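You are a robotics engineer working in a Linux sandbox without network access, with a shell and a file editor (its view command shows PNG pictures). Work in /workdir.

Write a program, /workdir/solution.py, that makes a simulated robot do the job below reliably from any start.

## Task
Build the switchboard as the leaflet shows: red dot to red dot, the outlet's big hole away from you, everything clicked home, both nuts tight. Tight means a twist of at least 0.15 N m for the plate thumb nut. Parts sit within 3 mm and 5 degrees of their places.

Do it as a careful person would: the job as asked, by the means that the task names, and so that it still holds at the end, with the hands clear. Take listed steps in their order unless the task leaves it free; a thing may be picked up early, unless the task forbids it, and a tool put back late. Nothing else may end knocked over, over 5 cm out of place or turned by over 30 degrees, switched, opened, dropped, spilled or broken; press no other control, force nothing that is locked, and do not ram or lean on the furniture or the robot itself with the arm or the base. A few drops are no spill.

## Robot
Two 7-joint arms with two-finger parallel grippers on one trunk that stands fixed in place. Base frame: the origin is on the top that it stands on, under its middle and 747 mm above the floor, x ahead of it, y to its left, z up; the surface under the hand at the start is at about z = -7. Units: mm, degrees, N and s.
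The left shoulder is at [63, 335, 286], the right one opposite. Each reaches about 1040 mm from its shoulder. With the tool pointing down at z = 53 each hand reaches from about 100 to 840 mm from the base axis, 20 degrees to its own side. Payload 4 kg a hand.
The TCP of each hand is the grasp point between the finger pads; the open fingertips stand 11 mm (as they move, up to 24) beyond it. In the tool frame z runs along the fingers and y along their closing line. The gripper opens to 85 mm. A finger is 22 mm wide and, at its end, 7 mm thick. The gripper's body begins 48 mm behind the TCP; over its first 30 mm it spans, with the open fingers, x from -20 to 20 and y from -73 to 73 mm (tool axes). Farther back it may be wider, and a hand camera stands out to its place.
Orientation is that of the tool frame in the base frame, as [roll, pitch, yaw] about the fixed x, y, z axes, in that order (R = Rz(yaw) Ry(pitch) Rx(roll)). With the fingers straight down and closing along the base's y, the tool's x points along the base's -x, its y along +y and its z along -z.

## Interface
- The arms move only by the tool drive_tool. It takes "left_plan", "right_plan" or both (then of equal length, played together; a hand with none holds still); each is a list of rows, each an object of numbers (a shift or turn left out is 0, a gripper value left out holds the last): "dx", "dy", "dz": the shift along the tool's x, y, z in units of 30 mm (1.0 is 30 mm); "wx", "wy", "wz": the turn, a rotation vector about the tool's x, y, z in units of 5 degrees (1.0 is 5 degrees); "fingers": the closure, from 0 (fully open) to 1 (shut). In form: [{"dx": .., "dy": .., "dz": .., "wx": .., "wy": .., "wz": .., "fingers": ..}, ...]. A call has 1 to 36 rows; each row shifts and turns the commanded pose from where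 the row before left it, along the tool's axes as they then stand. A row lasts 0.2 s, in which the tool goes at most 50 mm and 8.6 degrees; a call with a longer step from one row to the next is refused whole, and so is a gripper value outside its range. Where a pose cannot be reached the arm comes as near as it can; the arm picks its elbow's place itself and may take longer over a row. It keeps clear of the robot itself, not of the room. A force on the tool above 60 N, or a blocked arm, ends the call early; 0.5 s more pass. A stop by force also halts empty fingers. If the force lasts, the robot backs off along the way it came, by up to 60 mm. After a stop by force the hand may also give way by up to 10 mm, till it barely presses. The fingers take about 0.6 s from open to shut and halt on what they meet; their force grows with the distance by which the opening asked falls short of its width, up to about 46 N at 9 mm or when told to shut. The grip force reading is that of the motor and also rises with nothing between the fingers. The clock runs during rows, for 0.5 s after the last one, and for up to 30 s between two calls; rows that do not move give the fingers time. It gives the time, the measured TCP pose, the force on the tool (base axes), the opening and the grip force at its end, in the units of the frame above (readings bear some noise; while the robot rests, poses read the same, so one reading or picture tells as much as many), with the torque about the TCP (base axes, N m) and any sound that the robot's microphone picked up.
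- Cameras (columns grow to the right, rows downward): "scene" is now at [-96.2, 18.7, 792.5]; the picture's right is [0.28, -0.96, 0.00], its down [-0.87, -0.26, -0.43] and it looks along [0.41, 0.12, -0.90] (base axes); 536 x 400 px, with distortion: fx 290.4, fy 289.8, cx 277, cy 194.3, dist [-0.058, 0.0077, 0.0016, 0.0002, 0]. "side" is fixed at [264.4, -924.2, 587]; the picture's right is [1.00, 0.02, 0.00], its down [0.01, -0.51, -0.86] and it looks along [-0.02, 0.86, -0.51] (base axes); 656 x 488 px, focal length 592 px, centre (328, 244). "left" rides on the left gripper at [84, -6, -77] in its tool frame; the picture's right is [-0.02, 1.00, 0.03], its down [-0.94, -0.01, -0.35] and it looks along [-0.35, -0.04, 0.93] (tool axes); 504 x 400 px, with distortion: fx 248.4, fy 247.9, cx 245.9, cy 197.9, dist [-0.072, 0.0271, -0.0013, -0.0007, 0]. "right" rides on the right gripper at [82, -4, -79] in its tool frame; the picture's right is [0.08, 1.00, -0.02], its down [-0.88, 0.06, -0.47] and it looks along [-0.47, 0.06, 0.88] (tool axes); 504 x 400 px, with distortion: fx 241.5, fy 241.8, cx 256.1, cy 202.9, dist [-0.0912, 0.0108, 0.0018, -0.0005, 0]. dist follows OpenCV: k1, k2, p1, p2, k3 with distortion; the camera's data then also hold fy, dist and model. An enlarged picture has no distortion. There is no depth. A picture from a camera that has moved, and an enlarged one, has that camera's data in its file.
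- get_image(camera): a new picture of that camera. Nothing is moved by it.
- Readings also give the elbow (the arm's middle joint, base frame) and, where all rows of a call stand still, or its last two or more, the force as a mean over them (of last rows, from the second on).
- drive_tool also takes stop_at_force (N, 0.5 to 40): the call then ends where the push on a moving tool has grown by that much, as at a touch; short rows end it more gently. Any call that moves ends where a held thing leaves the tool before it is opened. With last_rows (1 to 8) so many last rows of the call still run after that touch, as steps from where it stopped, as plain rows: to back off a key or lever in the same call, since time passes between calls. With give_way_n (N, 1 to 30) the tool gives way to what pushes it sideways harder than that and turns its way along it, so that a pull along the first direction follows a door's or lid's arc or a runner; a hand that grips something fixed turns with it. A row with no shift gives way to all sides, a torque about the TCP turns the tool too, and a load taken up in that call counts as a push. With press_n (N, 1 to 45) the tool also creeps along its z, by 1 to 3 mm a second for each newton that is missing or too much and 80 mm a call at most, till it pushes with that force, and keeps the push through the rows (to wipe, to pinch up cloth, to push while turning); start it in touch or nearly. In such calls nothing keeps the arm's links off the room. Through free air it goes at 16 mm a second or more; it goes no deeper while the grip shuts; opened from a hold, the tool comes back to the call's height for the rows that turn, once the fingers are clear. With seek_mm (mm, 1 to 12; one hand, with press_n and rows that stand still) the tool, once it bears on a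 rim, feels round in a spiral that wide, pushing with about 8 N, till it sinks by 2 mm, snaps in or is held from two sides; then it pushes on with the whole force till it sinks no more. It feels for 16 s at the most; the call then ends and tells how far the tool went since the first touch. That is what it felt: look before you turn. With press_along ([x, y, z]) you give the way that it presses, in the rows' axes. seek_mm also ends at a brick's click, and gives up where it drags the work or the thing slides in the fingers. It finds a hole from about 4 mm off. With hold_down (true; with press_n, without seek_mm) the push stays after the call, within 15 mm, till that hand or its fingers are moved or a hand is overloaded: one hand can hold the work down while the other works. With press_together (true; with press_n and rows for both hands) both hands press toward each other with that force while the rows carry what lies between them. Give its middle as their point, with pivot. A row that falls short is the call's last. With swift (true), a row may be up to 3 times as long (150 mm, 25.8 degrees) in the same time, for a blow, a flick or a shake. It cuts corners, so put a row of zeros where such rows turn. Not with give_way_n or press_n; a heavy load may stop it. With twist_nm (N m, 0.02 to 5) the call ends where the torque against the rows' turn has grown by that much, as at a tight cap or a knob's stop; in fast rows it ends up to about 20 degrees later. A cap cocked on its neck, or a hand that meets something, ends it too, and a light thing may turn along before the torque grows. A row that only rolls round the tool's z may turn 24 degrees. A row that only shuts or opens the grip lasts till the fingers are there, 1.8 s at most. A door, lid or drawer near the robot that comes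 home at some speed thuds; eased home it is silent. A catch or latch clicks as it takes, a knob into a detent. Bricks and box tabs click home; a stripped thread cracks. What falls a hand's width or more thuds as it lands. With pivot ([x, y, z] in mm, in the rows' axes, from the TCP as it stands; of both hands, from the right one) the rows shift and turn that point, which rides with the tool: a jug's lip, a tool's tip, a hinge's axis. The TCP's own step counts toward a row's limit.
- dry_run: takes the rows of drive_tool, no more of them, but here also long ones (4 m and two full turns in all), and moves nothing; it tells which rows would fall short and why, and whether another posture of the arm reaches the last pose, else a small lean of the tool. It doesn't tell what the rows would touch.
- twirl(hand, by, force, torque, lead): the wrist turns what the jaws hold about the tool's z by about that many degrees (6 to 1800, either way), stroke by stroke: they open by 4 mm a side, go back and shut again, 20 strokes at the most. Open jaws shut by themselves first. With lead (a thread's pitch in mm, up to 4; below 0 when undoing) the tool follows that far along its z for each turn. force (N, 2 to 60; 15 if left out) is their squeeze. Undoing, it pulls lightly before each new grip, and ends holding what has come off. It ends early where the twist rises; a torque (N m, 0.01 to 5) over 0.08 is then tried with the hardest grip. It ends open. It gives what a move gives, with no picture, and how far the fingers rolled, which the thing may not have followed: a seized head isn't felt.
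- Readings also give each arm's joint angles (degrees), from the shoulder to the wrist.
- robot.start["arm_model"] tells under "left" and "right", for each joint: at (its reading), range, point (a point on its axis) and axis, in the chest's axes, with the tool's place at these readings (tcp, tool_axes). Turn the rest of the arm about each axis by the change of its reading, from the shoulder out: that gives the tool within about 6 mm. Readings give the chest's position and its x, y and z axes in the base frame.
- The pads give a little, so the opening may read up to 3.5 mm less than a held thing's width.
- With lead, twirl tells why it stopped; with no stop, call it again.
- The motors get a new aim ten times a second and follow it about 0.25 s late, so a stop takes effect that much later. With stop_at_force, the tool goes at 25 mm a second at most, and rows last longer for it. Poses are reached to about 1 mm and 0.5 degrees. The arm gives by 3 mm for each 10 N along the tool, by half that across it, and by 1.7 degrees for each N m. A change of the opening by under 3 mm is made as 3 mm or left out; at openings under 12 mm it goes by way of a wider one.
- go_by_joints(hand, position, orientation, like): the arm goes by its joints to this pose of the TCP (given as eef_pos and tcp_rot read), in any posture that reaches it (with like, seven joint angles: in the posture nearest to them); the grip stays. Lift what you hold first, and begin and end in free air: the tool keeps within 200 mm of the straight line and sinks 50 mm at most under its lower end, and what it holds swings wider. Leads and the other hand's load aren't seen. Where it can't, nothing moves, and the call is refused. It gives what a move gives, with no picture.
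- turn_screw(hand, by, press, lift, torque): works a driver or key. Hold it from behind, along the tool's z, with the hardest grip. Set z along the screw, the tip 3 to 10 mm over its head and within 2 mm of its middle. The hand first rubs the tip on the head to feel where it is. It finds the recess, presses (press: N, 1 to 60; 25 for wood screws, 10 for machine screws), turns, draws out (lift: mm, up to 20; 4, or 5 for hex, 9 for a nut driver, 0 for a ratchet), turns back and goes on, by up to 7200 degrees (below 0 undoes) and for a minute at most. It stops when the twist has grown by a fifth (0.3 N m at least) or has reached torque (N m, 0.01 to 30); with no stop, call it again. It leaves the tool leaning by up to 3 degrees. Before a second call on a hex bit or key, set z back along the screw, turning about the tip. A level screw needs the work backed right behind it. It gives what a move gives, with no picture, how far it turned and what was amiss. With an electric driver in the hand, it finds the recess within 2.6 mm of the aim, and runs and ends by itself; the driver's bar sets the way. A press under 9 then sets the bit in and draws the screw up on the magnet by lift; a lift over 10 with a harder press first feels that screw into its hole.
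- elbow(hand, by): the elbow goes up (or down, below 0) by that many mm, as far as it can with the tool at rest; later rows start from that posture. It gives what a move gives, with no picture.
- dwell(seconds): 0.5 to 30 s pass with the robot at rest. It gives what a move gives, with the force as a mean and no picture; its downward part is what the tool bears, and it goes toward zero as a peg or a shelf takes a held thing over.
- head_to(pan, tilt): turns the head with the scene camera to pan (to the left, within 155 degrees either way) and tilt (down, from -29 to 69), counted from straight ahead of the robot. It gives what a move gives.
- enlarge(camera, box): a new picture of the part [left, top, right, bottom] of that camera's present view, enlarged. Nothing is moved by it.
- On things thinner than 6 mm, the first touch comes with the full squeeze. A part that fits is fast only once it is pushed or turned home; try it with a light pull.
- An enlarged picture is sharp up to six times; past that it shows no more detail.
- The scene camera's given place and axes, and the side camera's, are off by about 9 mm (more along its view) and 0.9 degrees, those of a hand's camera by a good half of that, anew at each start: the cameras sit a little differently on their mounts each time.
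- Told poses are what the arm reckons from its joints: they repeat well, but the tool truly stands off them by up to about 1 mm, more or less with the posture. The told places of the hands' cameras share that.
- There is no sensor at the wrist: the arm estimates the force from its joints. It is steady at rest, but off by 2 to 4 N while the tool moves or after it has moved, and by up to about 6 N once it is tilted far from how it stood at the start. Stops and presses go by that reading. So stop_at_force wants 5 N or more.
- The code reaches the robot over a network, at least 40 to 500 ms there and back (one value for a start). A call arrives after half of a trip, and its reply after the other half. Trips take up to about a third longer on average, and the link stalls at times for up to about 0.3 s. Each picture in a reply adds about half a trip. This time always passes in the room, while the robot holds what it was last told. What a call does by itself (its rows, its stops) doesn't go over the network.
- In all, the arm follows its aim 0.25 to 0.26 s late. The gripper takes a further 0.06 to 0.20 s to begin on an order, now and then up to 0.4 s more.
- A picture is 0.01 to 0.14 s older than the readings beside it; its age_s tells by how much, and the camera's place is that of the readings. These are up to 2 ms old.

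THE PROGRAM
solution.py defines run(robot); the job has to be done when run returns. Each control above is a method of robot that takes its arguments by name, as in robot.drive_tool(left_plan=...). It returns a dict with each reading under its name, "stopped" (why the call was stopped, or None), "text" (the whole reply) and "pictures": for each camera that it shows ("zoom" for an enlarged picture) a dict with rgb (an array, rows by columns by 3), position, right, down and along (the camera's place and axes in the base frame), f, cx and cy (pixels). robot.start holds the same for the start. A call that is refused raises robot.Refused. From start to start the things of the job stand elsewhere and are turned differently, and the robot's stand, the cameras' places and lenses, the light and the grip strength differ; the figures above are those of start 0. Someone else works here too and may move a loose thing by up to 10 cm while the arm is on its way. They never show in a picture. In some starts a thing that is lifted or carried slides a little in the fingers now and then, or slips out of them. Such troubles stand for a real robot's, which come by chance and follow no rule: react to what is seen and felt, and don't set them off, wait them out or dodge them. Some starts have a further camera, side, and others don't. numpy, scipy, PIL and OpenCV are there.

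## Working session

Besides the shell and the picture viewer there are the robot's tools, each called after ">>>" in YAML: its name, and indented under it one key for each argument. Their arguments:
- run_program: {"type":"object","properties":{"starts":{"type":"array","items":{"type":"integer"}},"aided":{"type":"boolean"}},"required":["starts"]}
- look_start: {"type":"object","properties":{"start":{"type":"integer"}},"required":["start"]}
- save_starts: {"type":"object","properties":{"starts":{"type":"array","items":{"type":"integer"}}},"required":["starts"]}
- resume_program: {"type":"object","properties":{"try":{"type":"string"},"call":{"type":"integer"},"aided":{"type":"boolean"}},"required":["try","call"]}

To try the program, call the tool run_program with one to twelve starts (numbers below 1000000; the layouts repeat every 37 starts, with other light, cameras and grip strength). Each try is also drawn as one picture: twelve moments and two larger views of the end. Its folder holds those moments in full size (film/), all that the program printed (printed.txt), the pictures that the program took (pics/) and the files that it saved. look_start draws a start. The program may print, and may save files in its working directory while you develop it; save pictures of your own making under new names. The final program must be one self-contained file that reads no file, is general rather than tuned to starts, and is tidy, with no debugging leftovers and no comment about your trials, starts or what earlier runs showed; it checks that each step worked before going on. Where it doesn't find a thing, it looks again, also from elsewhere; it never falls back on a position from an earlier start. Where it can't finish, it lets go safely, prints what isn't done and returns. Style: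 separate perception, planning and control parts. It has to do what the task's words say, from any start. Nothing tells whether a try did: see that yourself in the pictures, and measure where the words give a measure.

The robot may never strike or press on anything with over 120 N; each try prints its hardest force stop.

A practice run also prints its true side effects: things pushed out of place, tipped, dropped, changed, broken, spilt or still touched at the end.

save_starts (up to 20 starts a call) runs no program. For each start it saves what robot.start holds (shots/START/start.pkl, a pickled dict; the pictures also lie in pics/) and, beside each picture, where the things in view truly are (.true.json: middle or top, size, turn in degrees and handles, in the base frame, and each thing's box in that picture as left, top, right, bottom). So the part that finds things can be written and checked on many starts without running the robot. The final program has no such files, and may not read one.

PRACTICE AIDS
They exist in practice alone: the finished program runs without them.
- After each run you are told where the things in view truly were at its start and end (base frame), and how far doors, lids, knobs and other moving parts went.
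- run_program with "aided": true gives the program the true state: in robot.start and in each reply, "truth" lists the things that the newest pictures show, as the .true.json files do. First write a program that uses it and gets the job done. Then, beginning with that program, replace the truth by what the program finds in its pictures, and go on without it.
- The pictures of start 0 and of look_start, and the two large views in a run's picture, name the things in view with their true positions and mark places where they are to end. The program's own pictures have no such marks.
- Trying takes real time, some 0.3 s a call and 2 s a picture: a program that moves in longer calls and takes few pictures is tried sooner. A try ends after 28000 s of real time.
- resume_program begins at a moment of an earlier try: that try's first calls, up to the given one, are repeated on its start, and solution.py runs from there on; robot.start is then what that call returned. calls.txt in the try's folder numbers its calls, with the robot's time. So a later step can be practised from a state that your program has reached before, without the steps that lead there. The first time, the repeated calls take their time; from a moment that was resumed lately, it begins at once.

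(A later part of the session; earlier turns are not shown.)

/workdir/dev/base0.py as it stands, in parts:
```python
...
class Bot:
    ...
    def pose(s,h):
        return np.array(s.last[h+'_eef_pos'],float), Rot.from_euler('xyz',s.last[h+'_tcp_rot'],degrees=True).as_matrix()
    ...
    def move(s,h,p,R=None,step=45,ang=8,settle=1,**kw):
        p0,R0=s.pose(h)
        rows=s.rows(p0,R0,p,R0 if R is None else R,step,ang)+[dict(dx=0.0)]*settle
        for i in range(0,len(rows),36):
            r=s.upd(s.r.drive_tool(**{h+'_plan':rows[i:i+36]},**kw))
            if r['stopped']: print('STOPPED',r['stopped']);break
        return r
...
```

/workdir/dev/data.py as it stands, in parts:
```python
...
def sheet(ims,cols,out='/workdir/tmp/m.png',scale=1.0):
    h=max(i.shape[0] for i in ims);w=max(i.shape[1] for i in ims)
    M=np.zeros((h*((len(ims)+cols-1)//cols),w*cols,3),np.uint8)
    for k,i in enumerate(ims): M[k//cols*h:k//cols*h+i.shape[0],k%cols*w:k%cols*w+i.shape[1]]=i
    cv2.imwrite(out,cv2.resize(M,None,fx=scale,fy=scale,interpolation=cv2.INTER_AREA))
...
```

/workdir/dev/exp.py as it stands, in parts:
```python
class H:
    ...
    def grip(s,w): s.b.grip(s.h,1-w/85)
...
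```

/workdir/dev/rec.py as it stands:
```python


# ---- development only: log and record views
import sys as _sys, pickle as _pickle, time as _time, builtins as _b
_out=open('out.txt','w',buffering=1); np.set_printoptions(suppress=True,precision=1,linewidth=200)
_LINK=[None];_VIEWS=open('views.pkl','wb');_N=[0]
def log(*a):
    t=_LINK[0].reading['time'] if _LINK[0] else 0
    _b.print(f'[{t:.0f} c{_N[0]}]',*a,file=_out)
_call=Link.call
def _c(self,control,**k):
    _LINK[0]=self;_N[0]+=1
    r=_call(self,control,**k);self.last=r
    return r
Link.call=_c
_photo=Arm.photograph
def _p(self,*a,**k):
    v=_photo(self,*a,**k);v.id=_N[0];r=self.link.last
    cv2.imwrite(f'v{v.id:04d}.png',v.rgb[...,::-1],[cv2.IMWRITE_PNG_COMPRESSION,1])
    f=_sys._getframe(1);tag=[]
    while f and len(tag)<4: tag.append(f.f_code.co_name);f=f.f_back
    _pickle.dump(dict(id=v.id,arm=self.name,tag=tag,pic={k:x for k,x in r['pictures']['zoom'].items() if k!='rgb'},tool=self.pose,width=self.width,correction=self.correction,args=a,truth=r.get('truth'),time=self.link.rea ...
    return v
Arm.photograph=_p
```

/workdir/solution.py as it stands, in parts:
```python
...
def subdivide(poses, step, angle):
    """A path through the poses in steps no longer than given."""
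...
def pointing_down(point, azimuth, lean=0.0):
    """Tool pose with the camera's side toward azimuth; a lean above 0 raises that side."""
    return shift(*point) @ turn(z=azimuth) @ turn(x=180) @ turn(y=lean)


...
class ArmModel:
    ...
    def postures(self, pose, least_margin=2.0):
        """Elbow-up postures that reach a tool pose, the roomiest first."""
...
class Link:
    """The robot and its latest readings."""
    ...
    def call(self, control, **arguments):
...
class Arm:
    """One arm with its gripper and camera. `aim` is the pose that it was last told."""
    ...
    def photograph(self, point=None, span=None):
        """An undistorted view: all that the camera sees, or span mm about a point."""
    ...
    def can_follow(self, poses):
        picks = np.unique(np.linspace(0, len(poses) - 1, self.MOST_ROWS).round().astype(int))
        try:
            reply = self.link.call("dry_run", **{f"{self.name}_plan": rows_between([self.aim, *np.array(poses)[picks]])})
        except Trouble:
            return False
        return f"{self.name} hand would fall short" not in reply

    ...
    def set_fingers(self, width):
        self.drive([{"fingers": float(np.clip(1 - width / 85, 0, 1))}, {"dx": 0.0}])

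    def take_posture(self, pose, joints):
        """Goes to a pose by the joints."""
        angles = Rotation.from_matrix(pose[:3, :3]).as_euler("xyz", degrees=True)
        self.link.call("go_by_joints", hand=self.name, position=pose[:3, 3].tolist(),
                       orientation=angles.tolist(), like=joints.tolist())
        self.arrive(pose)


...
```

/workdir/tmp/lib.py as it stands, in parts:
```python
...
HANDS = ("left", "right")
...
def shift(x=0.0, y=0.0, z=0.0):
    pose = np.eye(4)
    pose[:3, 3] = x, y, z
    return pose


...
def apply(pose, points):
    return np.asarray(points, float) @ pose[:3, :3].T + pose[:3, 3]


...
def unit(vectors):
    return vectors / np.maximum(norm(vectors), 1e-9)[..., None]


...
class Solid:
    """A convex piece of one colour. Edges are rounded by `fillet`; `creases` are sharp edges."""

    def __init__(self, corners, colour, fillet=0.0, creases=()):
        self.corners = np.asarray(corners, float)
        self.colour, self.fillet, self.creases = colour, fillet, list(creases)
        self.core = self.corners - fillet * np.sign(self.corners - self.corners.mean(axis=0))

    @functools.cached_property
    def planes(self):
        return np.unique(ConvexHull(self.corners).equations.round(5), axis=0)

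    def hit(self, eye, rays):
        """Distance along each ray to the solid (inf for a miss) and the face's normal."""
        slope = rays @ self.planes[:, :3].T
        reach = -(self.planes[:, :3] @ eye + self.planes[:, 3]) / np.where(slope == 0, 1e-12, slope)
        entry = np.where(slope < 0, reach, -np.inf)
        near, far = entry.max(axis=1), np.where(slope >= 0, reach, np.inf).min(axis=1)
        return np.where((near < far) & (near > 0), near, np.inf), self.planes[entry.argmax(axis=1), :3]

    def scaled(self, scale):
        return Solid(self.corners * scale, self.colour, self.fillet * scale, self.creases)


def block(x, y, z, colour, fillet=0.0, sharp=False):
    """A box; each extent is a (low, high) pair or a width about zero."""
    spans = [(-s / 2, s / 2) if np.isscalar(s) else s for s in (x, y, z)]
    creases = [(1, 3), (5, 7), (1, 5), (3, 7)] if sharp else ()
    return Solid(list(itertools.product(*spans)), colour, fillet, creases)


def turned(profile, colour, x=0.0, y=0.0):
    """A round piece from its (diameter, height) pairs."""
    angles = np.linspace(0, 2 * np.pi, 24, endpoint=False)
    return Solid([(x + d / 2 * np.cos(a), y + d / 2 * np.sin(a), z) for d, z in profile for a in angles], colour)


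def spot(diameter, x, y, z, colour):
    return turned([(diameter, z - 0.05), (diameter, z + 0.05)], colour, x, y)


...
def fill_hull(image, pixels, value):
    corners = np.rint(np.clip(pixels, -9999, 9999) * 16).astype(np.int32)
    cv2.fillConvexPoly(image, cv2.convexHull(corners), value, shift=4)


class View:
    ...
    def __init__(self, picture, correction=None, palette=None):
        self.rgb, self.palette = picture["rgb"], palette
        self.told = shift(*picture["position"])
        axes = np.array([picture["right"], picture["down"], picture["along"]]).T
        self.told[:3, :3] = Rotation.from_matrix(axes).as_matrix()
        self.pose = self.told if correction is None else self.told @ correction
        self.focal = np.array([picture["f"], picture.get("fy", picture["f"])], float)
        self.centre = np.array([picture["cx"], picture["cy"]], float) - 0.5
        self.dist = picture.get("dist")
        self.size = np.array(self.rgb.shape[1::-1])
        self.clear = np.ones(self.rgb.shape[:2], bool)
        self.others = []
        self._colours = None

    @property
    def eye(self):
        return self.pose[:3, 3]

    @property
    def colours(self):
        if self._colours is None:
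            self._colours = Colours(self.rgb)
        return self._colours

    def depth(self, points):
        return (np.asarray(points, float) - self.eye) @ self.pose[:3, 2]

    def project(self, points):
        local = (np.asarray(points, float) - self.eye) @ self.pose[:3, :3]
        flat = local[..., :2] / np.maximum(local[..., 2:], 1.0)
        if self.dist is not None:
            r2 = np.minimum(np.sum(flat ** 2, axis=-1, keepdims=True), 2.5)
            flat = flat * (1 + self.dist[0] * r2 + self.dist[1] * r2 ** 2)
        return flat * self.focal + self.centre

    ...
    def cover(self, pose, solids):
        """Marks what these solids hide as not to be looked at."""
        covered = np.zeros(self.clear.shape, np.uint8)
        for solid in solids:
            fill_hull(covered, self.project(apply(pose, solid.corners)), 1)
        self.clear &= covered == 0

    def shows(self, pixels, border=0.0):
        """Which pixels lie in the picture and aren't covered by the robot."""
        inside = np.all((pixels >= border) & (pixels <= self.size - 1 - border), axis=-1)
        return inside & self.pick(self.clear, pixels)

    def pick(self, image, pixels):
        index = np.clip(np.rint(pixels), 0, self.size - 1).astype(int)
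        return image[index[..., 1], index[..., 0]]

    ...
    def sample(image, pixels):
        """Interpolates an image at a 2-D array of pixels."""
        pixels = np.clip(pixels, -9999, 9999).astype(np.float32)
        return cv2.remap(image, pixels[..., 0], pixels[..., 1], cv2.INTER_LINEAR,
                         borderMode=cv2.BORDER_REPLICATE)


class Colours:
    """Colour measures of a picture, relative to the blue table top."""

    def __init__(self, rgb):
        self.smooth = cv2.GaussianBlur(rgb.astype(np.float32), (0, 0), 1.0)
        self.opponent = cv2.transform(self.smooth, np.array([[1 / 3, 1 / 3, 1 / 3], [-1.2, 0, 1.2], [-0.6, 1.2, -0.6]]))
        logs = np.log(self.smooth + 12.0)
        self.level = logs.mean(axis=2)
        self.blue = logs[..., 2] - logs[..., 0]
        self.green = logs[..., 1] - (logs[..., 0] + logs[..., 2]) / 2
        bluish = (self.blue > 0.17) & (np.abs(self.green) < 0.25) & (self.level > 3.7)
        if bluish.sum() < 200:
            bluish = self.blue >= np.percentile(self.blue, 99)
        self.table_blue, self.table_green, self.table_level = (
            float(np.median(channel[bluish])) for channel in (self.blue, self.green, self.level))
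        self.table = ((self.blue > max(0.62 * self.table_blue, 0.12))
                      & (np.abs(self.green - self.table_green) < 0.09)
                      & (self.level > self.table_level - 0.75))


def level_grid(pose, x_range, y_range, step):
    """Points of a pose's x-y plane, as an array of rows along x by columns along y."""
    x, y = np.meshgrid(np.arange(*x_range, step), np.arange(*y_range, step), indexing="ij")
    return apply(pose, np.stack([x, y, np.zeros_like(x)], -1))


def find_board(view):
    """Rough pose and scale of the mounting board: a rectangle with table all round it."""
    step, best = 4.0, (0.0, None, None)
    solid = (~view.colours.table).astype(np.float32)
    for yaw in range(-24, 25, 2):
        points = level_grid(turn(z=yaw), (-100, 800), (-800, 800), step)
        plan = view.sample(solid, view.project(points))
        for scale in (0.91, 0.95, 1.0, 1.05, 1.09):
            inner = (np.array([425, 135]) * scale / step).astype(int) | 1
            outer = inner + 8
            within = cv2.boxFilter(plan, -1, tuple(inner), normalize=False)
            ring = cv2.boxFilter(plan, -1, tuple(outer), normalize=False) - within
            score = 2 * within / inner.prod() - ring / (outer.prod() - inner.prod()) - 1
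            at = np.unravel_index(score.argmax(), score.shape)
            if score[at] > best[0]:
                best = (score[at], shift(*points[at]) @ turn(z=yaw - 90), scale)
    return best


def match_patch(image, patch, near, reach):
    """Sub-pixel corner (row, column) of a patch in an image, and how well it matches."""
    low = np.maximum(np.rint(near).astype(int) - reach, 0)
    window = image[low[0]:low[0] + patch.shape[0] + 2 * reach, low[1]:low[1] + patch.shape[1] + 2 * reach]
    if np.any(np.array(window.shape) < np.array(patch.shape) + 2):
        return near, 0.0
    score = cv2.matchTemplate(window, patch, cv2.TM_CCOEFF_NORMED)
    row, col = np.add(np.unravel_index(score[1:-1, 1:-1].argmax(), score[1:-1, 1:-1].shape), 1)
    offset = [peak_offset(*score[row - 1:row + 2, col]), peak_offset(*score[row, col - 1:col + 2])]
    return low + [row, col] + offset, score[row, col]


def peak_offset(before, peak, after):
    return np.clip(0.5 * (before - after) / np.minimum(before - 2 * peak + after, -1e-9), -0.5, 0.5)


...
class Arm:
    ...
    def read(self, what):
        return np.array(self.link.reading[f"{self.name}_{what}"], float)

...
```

```bash
cd /workdir && cat >> src/b_solid.py <<'EOF'


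def trunk_shape():
    """The robot's fixed parts: the head's post and the arms' columns."""
    solids = [turned([(110, -12), (102, 8), (102, 48)], "robot"), block(76, 66, (48, 92), "robot"),
              block((-120, 56), 64, (92, 114), "robot")]
    for z in range(110, 780, 60):
        solids.append(block((2 - z / 4 - 12, 2 - z / 4 + 46), 42, (z, z + 60), "robot"))
    for y in (-330, 330):
        solids.append(block((4, 116), (y - 56, y + 56), (-12, 2), "robot"))
        solids += [turned([(96, z), (96, z + 55)], "robot", 60, y) for z in range(0, 220, 55)]
        solids += [turned([(130, z), (130, z + 60)], "robot", 60, y) for z in (220, 280)]
    return solids


def frame_shape(outer, window, z, colour):
    """Four bars round a window; both are given as (length, width)."""
    solids = []
    for side in (-0.5, 0.5):
        solids.append(block(sorted((side * window[0], side * outer[0])), outer[1], z, colour, sharp=True))
        solids.append(block(window[0], sorted((side * window[1], side * outer[1])), z, colour, sharp=True))
    return solids


TRUNK = trunk_shape()
PITCH, STUD_X = 23.71, 169.4
SHEET, HEAD, BOX_HEIGHT, BOARD_HEIGHT = 8.06, 14.1, 34.3, 12.1


class Kind:
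    """A sort of part. Its z points up when it is fitted, and its origin lies on its seat.

    grip: the block by which it is held. entry: how far it sinks into its place.
    turns: the turns about z at which it may be fitted, or None where it is round.
    """

    def __init__(self, name, scale, solids, grip, entry, turns):
        self.name, self.entry, self.turns = name, entry * scale, turns
        self.solids = [solid.scaled(scale) for solid in solids]
        self.corners = np.vstack([solid.corners for solid in self.solids])
        self.middle = (self.corners.min(axis=0) + self.corners.max(axis=0)) / 2
        self.size = np.ptp(self.corners, axis=0)
        self.grip_middle = grip.corners.mean(axis=0) * scale
        self.grip_size = np.ptp(grip.corners, axis=0) * scale
        self.long = self.size[0] > 200


def make_kinds(scale):
    """The kit's parts at a given scale."""
    kinds = {}

    def add(name, solids, grip, entry, turns):
        kinds[name] = Kind(name, scale, solids, grip, entry, turns)

    def module(name, units, face, turns):
        head = block(units * PITCH - 0.6, 40.3, (0, HEAD), "white", 0.8)
        add(name, [block(units * PITCH - 4.5, 34.1, (-16.1, 0), "dark", 0.8), head, *face], head, 16.1, turns)

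    def rocker(colour):
        return Solid([(x, y, HEAD + z) for x in (-8.75, 8.75)
                      for y, z in ((-16.2, 0), (16.2, 0), (16.2, 4.5), (-16.2, 1))], colour)

    module("fuse", 1, [block(18.7, 34.9, (HEAD, 19.15), "dark"), block(5, 22, (19, 19.2), "pocket")], (0, 180))
    module("indicator", 1, [block(15, 26, (HEAD, 17.2), "red", 0.8)], (0, 180))
    module("outlet", 2, [spot(7, 0, 9.1, HEAD, "dark"), *(spot(5.2, x, -7, HEAD, "dark") for x in (-9.6, 9.6))], (0,))
    module("switch", 1, [rocker("white")], (0,))
    module("bell push", 1, [rocker("blue")], (0,))
    module("regulator", 2, [turned([(6, HEAD), (6, 22.6), (4, 24.6)], "steel")], (0, 180))

    holes = [spot(7.4, x, 0, SHEET, "hole") for x in (-STUD_X, STUD_X)]
    bars = [block((k * PITCH - 1.7, k * PITCH + 1.7), 35, (0, SHEET), "grey", sharp=True)
            for k in (-5, -4, -2, -1, 0, 1, 2, 3, 4)]
    grid = frame_shape((369, 56.4), (281.2, 35), (0, SHEET), "grey") + bars
    add("grid", [*grid, *holes, spot(8.8, -153.4, 0, SHEET, "red")], block(369, 56.4, (0, SHEET), ""), 23.5, (0,))
    plate = frame_shape((369, 60.5), (285, 41.9), (0, SHEET), "wood")
    add("plate", plate + holes, block(369, 60.5, (0, SHEET), ""), 15.5, (0, 180))

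    head = block(15.2, 31, (0, 10), "green", 1.2)
    carrier = [block(12, 28.2, (-12.1, 0), "green", 0.6), head]
    add("carrier", carrier, head, 5.1, (0, 180))
    cap = turned([(27, 0), (26, 12.5), (24, 16.1)], "dark")
    add("cap", [cap, spot(8, 0, 0, 0, "hole")], block(26.7, 26.7, (0, 16), ""), 10.5, None)
    nut = [turned([(17, 0), (17, 4)], "steel"), turned([(19.5, 4), (21.8, 5), (21.8, 15), (20, 16.1)], "steel"),
           spot(6.4, 0, 0, 0, "hole"), spot(6.4, 0, 0, 16.1, "hole")]
    add("nut", nut, block(21.5, 21.5, (4, 16), ""), 7.4, None)

    floor = -BOX_HEIGHT
    board = block(413.2, 124.9, (floor - BOARD_HEIGHT, floor), "wood", sharp=True)
    box = [board, block(294.6, 47, (floor, floor + 2), "cream"),
           *frame_shape((369, 60.5), (294.6, 47), (floor, 0), "cream"),
           *(turned([(5.8, 0), (5.8, 22), (4, 23.5)], "brass", x) for x in (-STUD_X, STUD_X))]
    add("box", box, board, 0, (0,))
    return kinds
EOF
python3 - <<'EOF'
s=open('/workdir/src/c_view.py').read()
s=s[:s.index('class Colours:')]
s=s.replace("Colours(self.rgb)","Colours(self)")
s=s.replace('''        for solid in solids:
            fill_hull(covered, self.project(apply(pose, solid.corners)), 1)''','''        for solid in solids:
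            corners = apply(pose, solid.corners)
            if self.depth(corners).min() > 5:
                fill_hull(covered, self.project(corners), 1)''')
s=s.replace('''        self._colours = None

''','\n').replace('''    @property
    def colours(self):
        if self._colours is None:
            self._colours = Colours(self)
        return self._colours
''','''    @functools.cached_property
    def colours(self):
        return Colours(self)
''')
s+='''def level_grid(pose, x_range, y_range, step):
    """Points of a pose's x-y plane, as an array of rows along x by columns along y."""
    x, y = np.meshgrid(np.arange(*x_range, step), np.arange(*y_range, step), indexing="ij")
    return apply(pose, np.stack([x, y, np.zeros_like(x)], -1))


def tint(rgb):
    """Brightness, blueness and greenness of a picture, all logarithmic."""
    return cv2.transform(np.log(rgb.astype(np.float32) + 4), np.array([[1 / 3] * 3, [-1, 0, 1], [-0.5, 1, -0.5]]))


def ramp(values, zero, one):
    return np.clip((values - zero) / (one - zero), 0, 1)


class Palette:
    """How a camera shows the table top and plain grey, which it sees on the arms' columns."""

    def __init__(self, views):
        def tints(points):
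            return np.vstack([view.pick(tint(cv2.blur(view.rgb, (3, 3))), pixels[view.shows(pixels, 2)])
                              for view in views for pixels in [view.project(points)]])

        columns = list(itertools.product((45, 60, 75), (-345, -330, -315, 315, 330, 345), range(50, 200, 10)))
        self.grey = np.median(tints(columns), axis=0) * np.float32([0, 1, 1])
        top = tints(level_grid(np.eye(4), (0, 450), (-450, 450), 8).reshape(-1, 3)) - self.grey
        self.table = np.median(top[top[:, 1] > np.percentile(top[:, 1], 70) / 2], axis=0)


class Colours:
    """What the pixels of a view look like; `table` and `wood` are shares from 0 to 1."""

    def __init__(self, view):
        smooth = cv2.GaussianBlur(view.rgb.astype(np.float32), (0, 0), 1.0)
        self.opponent = cv2.transform(smooth, np.array([[1 / 3] * 3, [-1.2, 0, 1.2], [-0.6, 1.2, -0.6]]))
        level, self.blue, self.green = cv2.split(tint(smooth) - view.palette.grey)
        usual_level, table_blue, table_green = view.palette.table
        hue = ramp(self.blue, 0.4 * table_blue, 0.65 * table_blue) * ramp(np.abs(self.green - table_green), 0.14, 0.08)
        sure = (hue > 0.99) & view.clear
        self.light = level - (np.median(level[sure]) if sure.sum() > 2000 else usual_level)
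        self.table = hue * ramp(self.light, -1.5, -1.1) * ramp(self.blue, table_blue + 0.3, table_blue + 0.15)
        self.wood = ramp(self.blue, -0.15, -0.3) * ramp(np.abs(self.green + 0.03), 0.3, 0.2)
'''
open('/workdir/src/c_view.py','w').write(s)
EOF
cat > src/f_survey.py <<'EOF'


class Plan:
    """The table as seen from above, put together from several views."""

    CELL = 2.0
    CORNER = np.array([-300.0, -1150.0])
    SHAPE = (680, 1150)

    def __init__(self, views, level):
        self.views, self.level = views, level

    @classmethod
    def cells(cls, points):
        """Row and column of points."""
        return (np.asarray(points)[..., :2] - cls.CORNER) / cls.CELL

    @classmethod
    def points(cls, z=0.0):
        return level_grid(shift(*cls.CORNER, z), *((0, count * cls.CELL) for count in cls.SHAPE), cls.CELL)

    @classmethod
    def footprint(cls, points):
        mask = np.zeros(cls.SHAPE, np.uint8)
        fill_hull(mask, cls.cells(points)[:, ::-1], 1)
        return mask

    @classmethod
    def disc(cls, radius):
        return cv2.getStructuringElement(cv2.MORPH_ELLIPSE, (2 * round(radius / cls.CELL) + 1,) * 2)

    def shares(self, height):
        """Shares of table and of wood at a height above the table, trusting steep views most."""
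        points = self.points(self.level + height)
        total = np.zeros((*self.SHAPE, 3), np.float32)
        for view in self.views:
            pixels, clear = view.project(points), view.clear.astype(np.float32)
            layers = np.dstack([view.colours.table * clear, view.colours.wood * clear, clear])
            weight = view.shows(pixels, 1) * unit(view.eye - points)[..., 2] ** 8
            total += view.sample(layers, pixels) * weight[..., None]
        unseen = total[..., 2] < 0.02
        return np.where(unseen, 0, total[..., :2].transpose(2, 0, 1) / (total[..., 2] + 1e-9)), unseen

    def bare(self):
        """Where any view shows the bare table."""
        points = self.points(self.level)
        seen = np.zeros(self.SHAPE, np.uint8)
        for view in self.views:
            pixels = view.project(points)
            table = cv2.erode((view.colours.table > 0.7).astype(np.uint8), np.ones((2, 2), np.uint8))
            seen |= view.pick(table, pixels) & view.shows(pixels, 1) & (unit(view.eye - points)[..., 2] > 0.45)
        return cv2.morphologyEx(seen, cv2.MORPH_OPEN, self.disc(4))
EOF
cat src/[a-z]_*.py > tmp/lib.py
cat >> dev/data.py <<'EOF'
def with_palette(V,n=10):
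    for h in HANDS:
        W=[v for v in V if v.rec['arm']==h];p=Palette(W[:n])
        for v in W: v.palette=p
    for v in V: v.cover(np.eye(4),TRUNK)
    return V
EOF
cat > dev/t9.py <<'EOF'
from data import *
ims=[]
for s in (0,1,4,5,7,12,14,16):
    V=with_palette(views(f'015_start{s}'));t=time.time()
    P=Plan(V,-5);(tb,wd),un=P.shares(12);t1=time.time();b=P.bare();print(t1-t,time.time()-t1)
    st=(1-tb-wd).clip(0,1)*~un
    ims.append(np.dstack([b*150+st*100,st*255+wd*100,wd*255+st*255]).clip(0,255).astype(np.uint8)[::-1,::-1])
sheet(ims,3,scale=0.58)
EOF
python3 dev/t9.py
```

```text
1.7669520378112793 1.3690147399902344
1.6484899520874023 1.306077480316162
1.7537436485290527 1.4251556396484375
1.723177194595337 1.3215384483337402
1.5507175922393799 1.310197353363037
1.633610725402832 1.3243398666381836
1.6379036903381348 1.324345588684082
1.6425249576568604 1.3287243843078613
```

View /workdir/tmp/m.png

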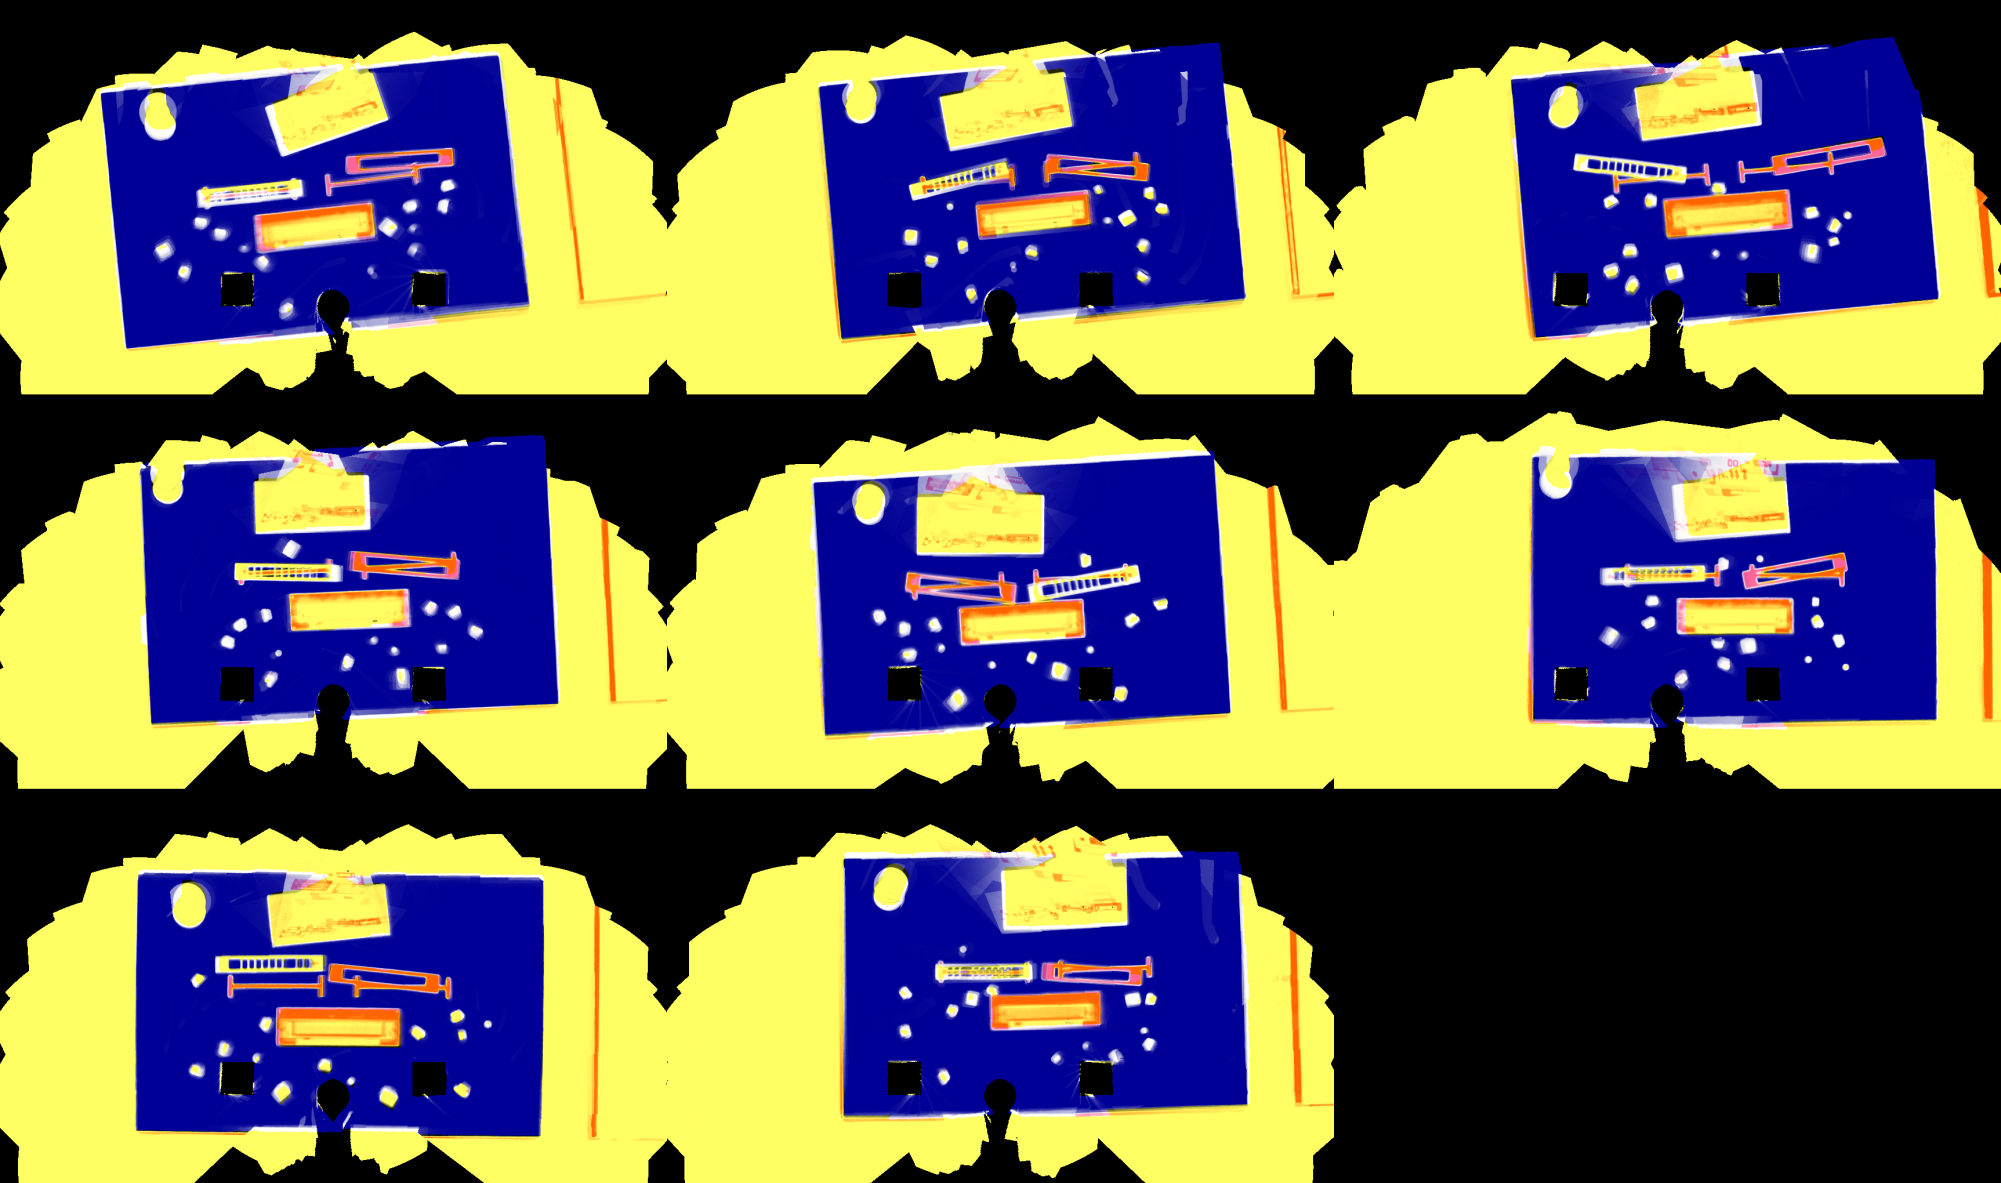

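```bash
cd /workdir && cat src/[a-z]_*.py dev/rec.py dev/base0.py - > solution.py <<'EOF'
def run(robot):
    link=Link(robot);L,R=[Arm(link,h) for h in HANDS]
    def go(a,T): a.take_posture(T,a.model.postures(T)[0])
    T=pointing_down([500,-100,200],90);go(R,T)
    log('elbow test');R.move(pointing_down([300,-600,300],0));log(R.joints,R.pose[:3,3]);r=link.call('elbow',hand='right',by=300);log(R.joints,R.pose[:3,3],r['stopped'])
    R.take_posture(R.aim,R.joints);log(R.joints,R.pose[:3,3]);R.move(T)
    log('J7 test',R.joints)
    for az in (150,180,195,205,215,230,250):
        P=subdivide([R.aim,pointing_down([500,-100,200],az)],40,8);ok=R.can_follow(P);log(az,ok,link.last['text'][:300])
        if ok: R.move(*P);log(R.joints)
    R.move(pointing_down([500,-100,200],150),T);link.call('elbow',hand='right',by=300)
    for p in ([60,-90,60],[60,-60,60],[110,0,30],[80,0,30],[120,200,30],[100,240,30]):
        ok=R.can_follow(subdivide([R.aim,pointing_down([300,0,150],0),pointing_down(p,0)],40,8));log(p,ok,link.last['text'][:300])
    go(L,pointing_down([520,250,260],-90))
    L.move(pointing_down([500,250,260],-90,40),pointing_down([500,120,160],-90,75))
    for az in (90,0):
        R.move(pointing_down([500,-100,60],az))
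        for w in ((85,56,32,0) if az else (32,)):
            R.set_fingers(w);L.photograph(apply(R.pose,[0,0,-30]),150);log(R.pose.tolist(),R.width)
    L.photograph(apply(R.pose,[0,0,-120]),350)
EOF
```

```text
(no output)
```

>>> run_program:
  starts: [0]
  aided: true

```text
start 0: the program ran to its end; ended at 66 s after 44 calls; force stops 0; side effects: none; picture: runs/016_start0/film.png
truly, at the start (base frame, mm): module grid middle [398.0, 291.0, 7.0], turned -84.0 degrees; face plate middle [507.0, -232.0, 3.0], turned -86.0 degrees; fuse module middle [347.0, -274.0, 5.0], turned -163.0 degrees; indicator module middle [8.0, 158.0, 5.0], turned 34.0 degrees; outlet module middle [194.0, 594.0, 8.0], turned 123.0 degrees; switch module middle [258.0, 395.0, 5.0], turned 170.0 degrees; switch module middle [295.0, 465.0, 5.0], turned 169.0 degrees; switch module middle [164.0, 242.0, 5.0], turned -48.0 degrees; switch module middle [121.0, 524.0, 5.0], turned 70.0 degrees; switch module middle [418.0, -401.0, 5.0], turned 13.0 degrees; bell push module middle [345.0, -388.0, 5.0], turned 84.0 degrees; fan regulator module middle [280.0, -197.0, 14.0], turned 50.0 degrees; fuse carrier middle [194.0, -285.0, 0.0], turned 66.0 degrees; regulator cap middle [269.0, -283.0, 1.0], turned 23.0 degrees; plate thumb nut middle [211.0, 310.0, 1.0], turned 32.0 degrees; plate thumb nut middle [125.0, -137.0, 1.0], turned -67.0 degrees
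truly, at the end (base frame, mm): module grid middle [398.0, 291.0, 7.0], turned -84.0 degrees; face plate middle [507.0, -232.0, 3.0], turned -86.0 degrees; fuse module middle [347.0, -274.0, 5.0], turned -163.0 degrees; indicator module middle [8.0, 158.0, 5.0], turned 34.0 degrees; outlet module middle [194.0, 594.0, 8.0], turned 123.0 degrees; switch module middle [258.0, 395.0, 5.0], turned 170.0 degrees; switch module middle [295.0, 465.0, 5.0], turned 169.0 degrees; switch module middle [164.0, 242.0, 5.0], turned -48.0 degrees; switch module middle [121.0, 524.0, 5.0], turned 70.0 degrees; switch module middle [418.0, -401.0, 5.0], turned 13.0 degrees; bell push module middle [345.0, -388.0, 5.0], turned 84.0 degrees; fan regulator module middle [280.0, -197.0, 14.0], turned 50.0 degrees; fuse carrier middle [194.0, -285.0, 0.0], turned 66.0 degrees; regulator cap middle [269.0, -283.0, 1.0], turned 23.0 degrees; plate thumb nut middle [211.0, 310.0, 1.0], turned 32.0 degrees; plate thumb nut middle [125.0, -137.0, 1.0], turned -67.0 degrees
```

```bash
cd /workdir && cat runs/016_start0/out.txt | cut -c1-330
```

```text
[5 c3] elbow test
[9 c4] [-19.6   8.6  33.8  99.9  -4.8  73.   54.6] [ 299.6 -599.9  298.8]
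[10 c5] [-19.6   8.6  33.7 100.   -4.8  72.9  54.6] [ 299.8 -599.7  298.9] None
[11 c6] [-19.7   8.7  33.8  99.7  -4.9  73.1  54.7] [ 300.2 -600.3  300. ]
[15 c7] J7 test [25.1 30.7 -3.9 85.6  2.4 63.8 60.4]
[15 c8] 150 True every row is in reach
[18 c9] [ 15.1  32.2 -19.8  84.9  11.5  64.9 113.3]
[18 c10] 180 True every row is in reach
[20 c11] [ 10.5  33.5 -27.7  84.9  16.3  65.5 139. ]
[20 c12] 195 True every row is in reach
[21 c13] [  9.1  34.  -30.   84.8  17.7  65.8 152.9]
[21 c14] 205 True every row is in reach
[23 c15] [  7.5  34.6 -32.7  84.8  19.4  66.1 161.6]
[23 c16] 215 True every row is in reach
[24 c17] [  5.3  35.7 -37.1  84.7  22.4  67.  169. ]
[24 c18] 230 True every row is in reach
[26 c19] [ -2.2  40.9 -52.8  84.3  33.4  71.2 175.6]
[26 c20] 250 True every row is in reach
[27 c21] [ -9.7  61.6 -89.5  84.   61.8  92.4 175.4]
[35 c24] [60, -90, 60] True every row is in reach
[35 c25] [60, -60, 60] True every row is in reach
[35 c26] [110, 0, 30] True every row is in reach
[35 c27] [80, 0, 30] True every row is in reach
[35 c28] [120, 200, 30] True every row is in reach
[35 c29] [100, 240, 30] False right hand would fall short: row 22 (row 22: the arm would meet the robot's body; short by 28.0 mm and 0.0 degrees; no clear posture reaches the last pose from here)
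[55 c34] [[-0.0017453283658982466, 0.9999984769132878, 1.2246449339040863e-16, 499.9], [0.9999984769132878, 0.0017453283658982466, 2.1374107967582106e-19, -99.8], [0.0, 1.2246467991473535e-16, -1.0, 60.8], [0.0, 0.0, 0.0, 1.0]] 85.3
[57 c36] [[-0.0017453283658982466, 0.9999984769132878, 1.2246449339040863e-16, 499.9], [0.9999984769132878, 0.0017453283658982466, 2.1374107967582106e-19, -99.8], [0.0, 1.2246467991473535e-16, -1.0, 60.7], [0.0, 0.0, 0.0, 1.0]] 56.3
[58 c38] [[-0.0017453283658982466, 0.9999984769132878, 1.2246449339040863e-16, 499.9], [0.9999984769132878, 0.0017453283658982466, 2.1374107967582106e-19, -99.8], [0.0, 1.2246467991473535e-16, -1.0, 60.7], [0.0, 0.0, 0.0, 1.0]] 32.5
[60 c40] [[-0.0017453283658982466, 0.9999984769132878, 1.2246449339040863e-16, 499.9], [0.9999984769132878, 0.0017453283658982466, 2.1374107967582106e-19, -99.8], [0.0, 1.2246467991473535e-16, -1.0, 60.6], [0.0, 0.0, 0.0, 1.0]] 0.0
[65 c43] [[1.0, -0.0, 0.0, 500.0], [0.0, -0.9999984769132877, 0.0017453283658983227, -99.9], [-0.0, -0.0017453283658983227, -0.9999984769132877, 60.9], [0.0, 0.0, 0.0, 1.0]] 31.9
```

```bash
cd /workdir && ls && wc -l src/*.py dev/*.py
```

```text
dev
pics
runs
shots
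solution.py
src
start0
tmp
  101 src/a_head.py
  152 src/b_solid.py
  123 src/c_view.py
   68 src/d_calib.py
  130 src/e_fit.py
   52 src/f_survey.py
  104 src/k_kin.py
  139 src/p_arm.py
   89 dev/base0.py
   55 dev/data.py
   29 dev/exp.py
   15 dev/mont.py
   24 dev/rec.py
   27 dev/t1.py
    7 dev/t10.py
   15 dev/t2.py
   12 dev/t3.py
   12 dev/t4.py
   14 dev/t5.py
   15 dev/t6.py
   22 dev/t7.py
   31 dev/t8.py
    8 dev/t9.py
   25 dev/tab.py
 1269 total
```

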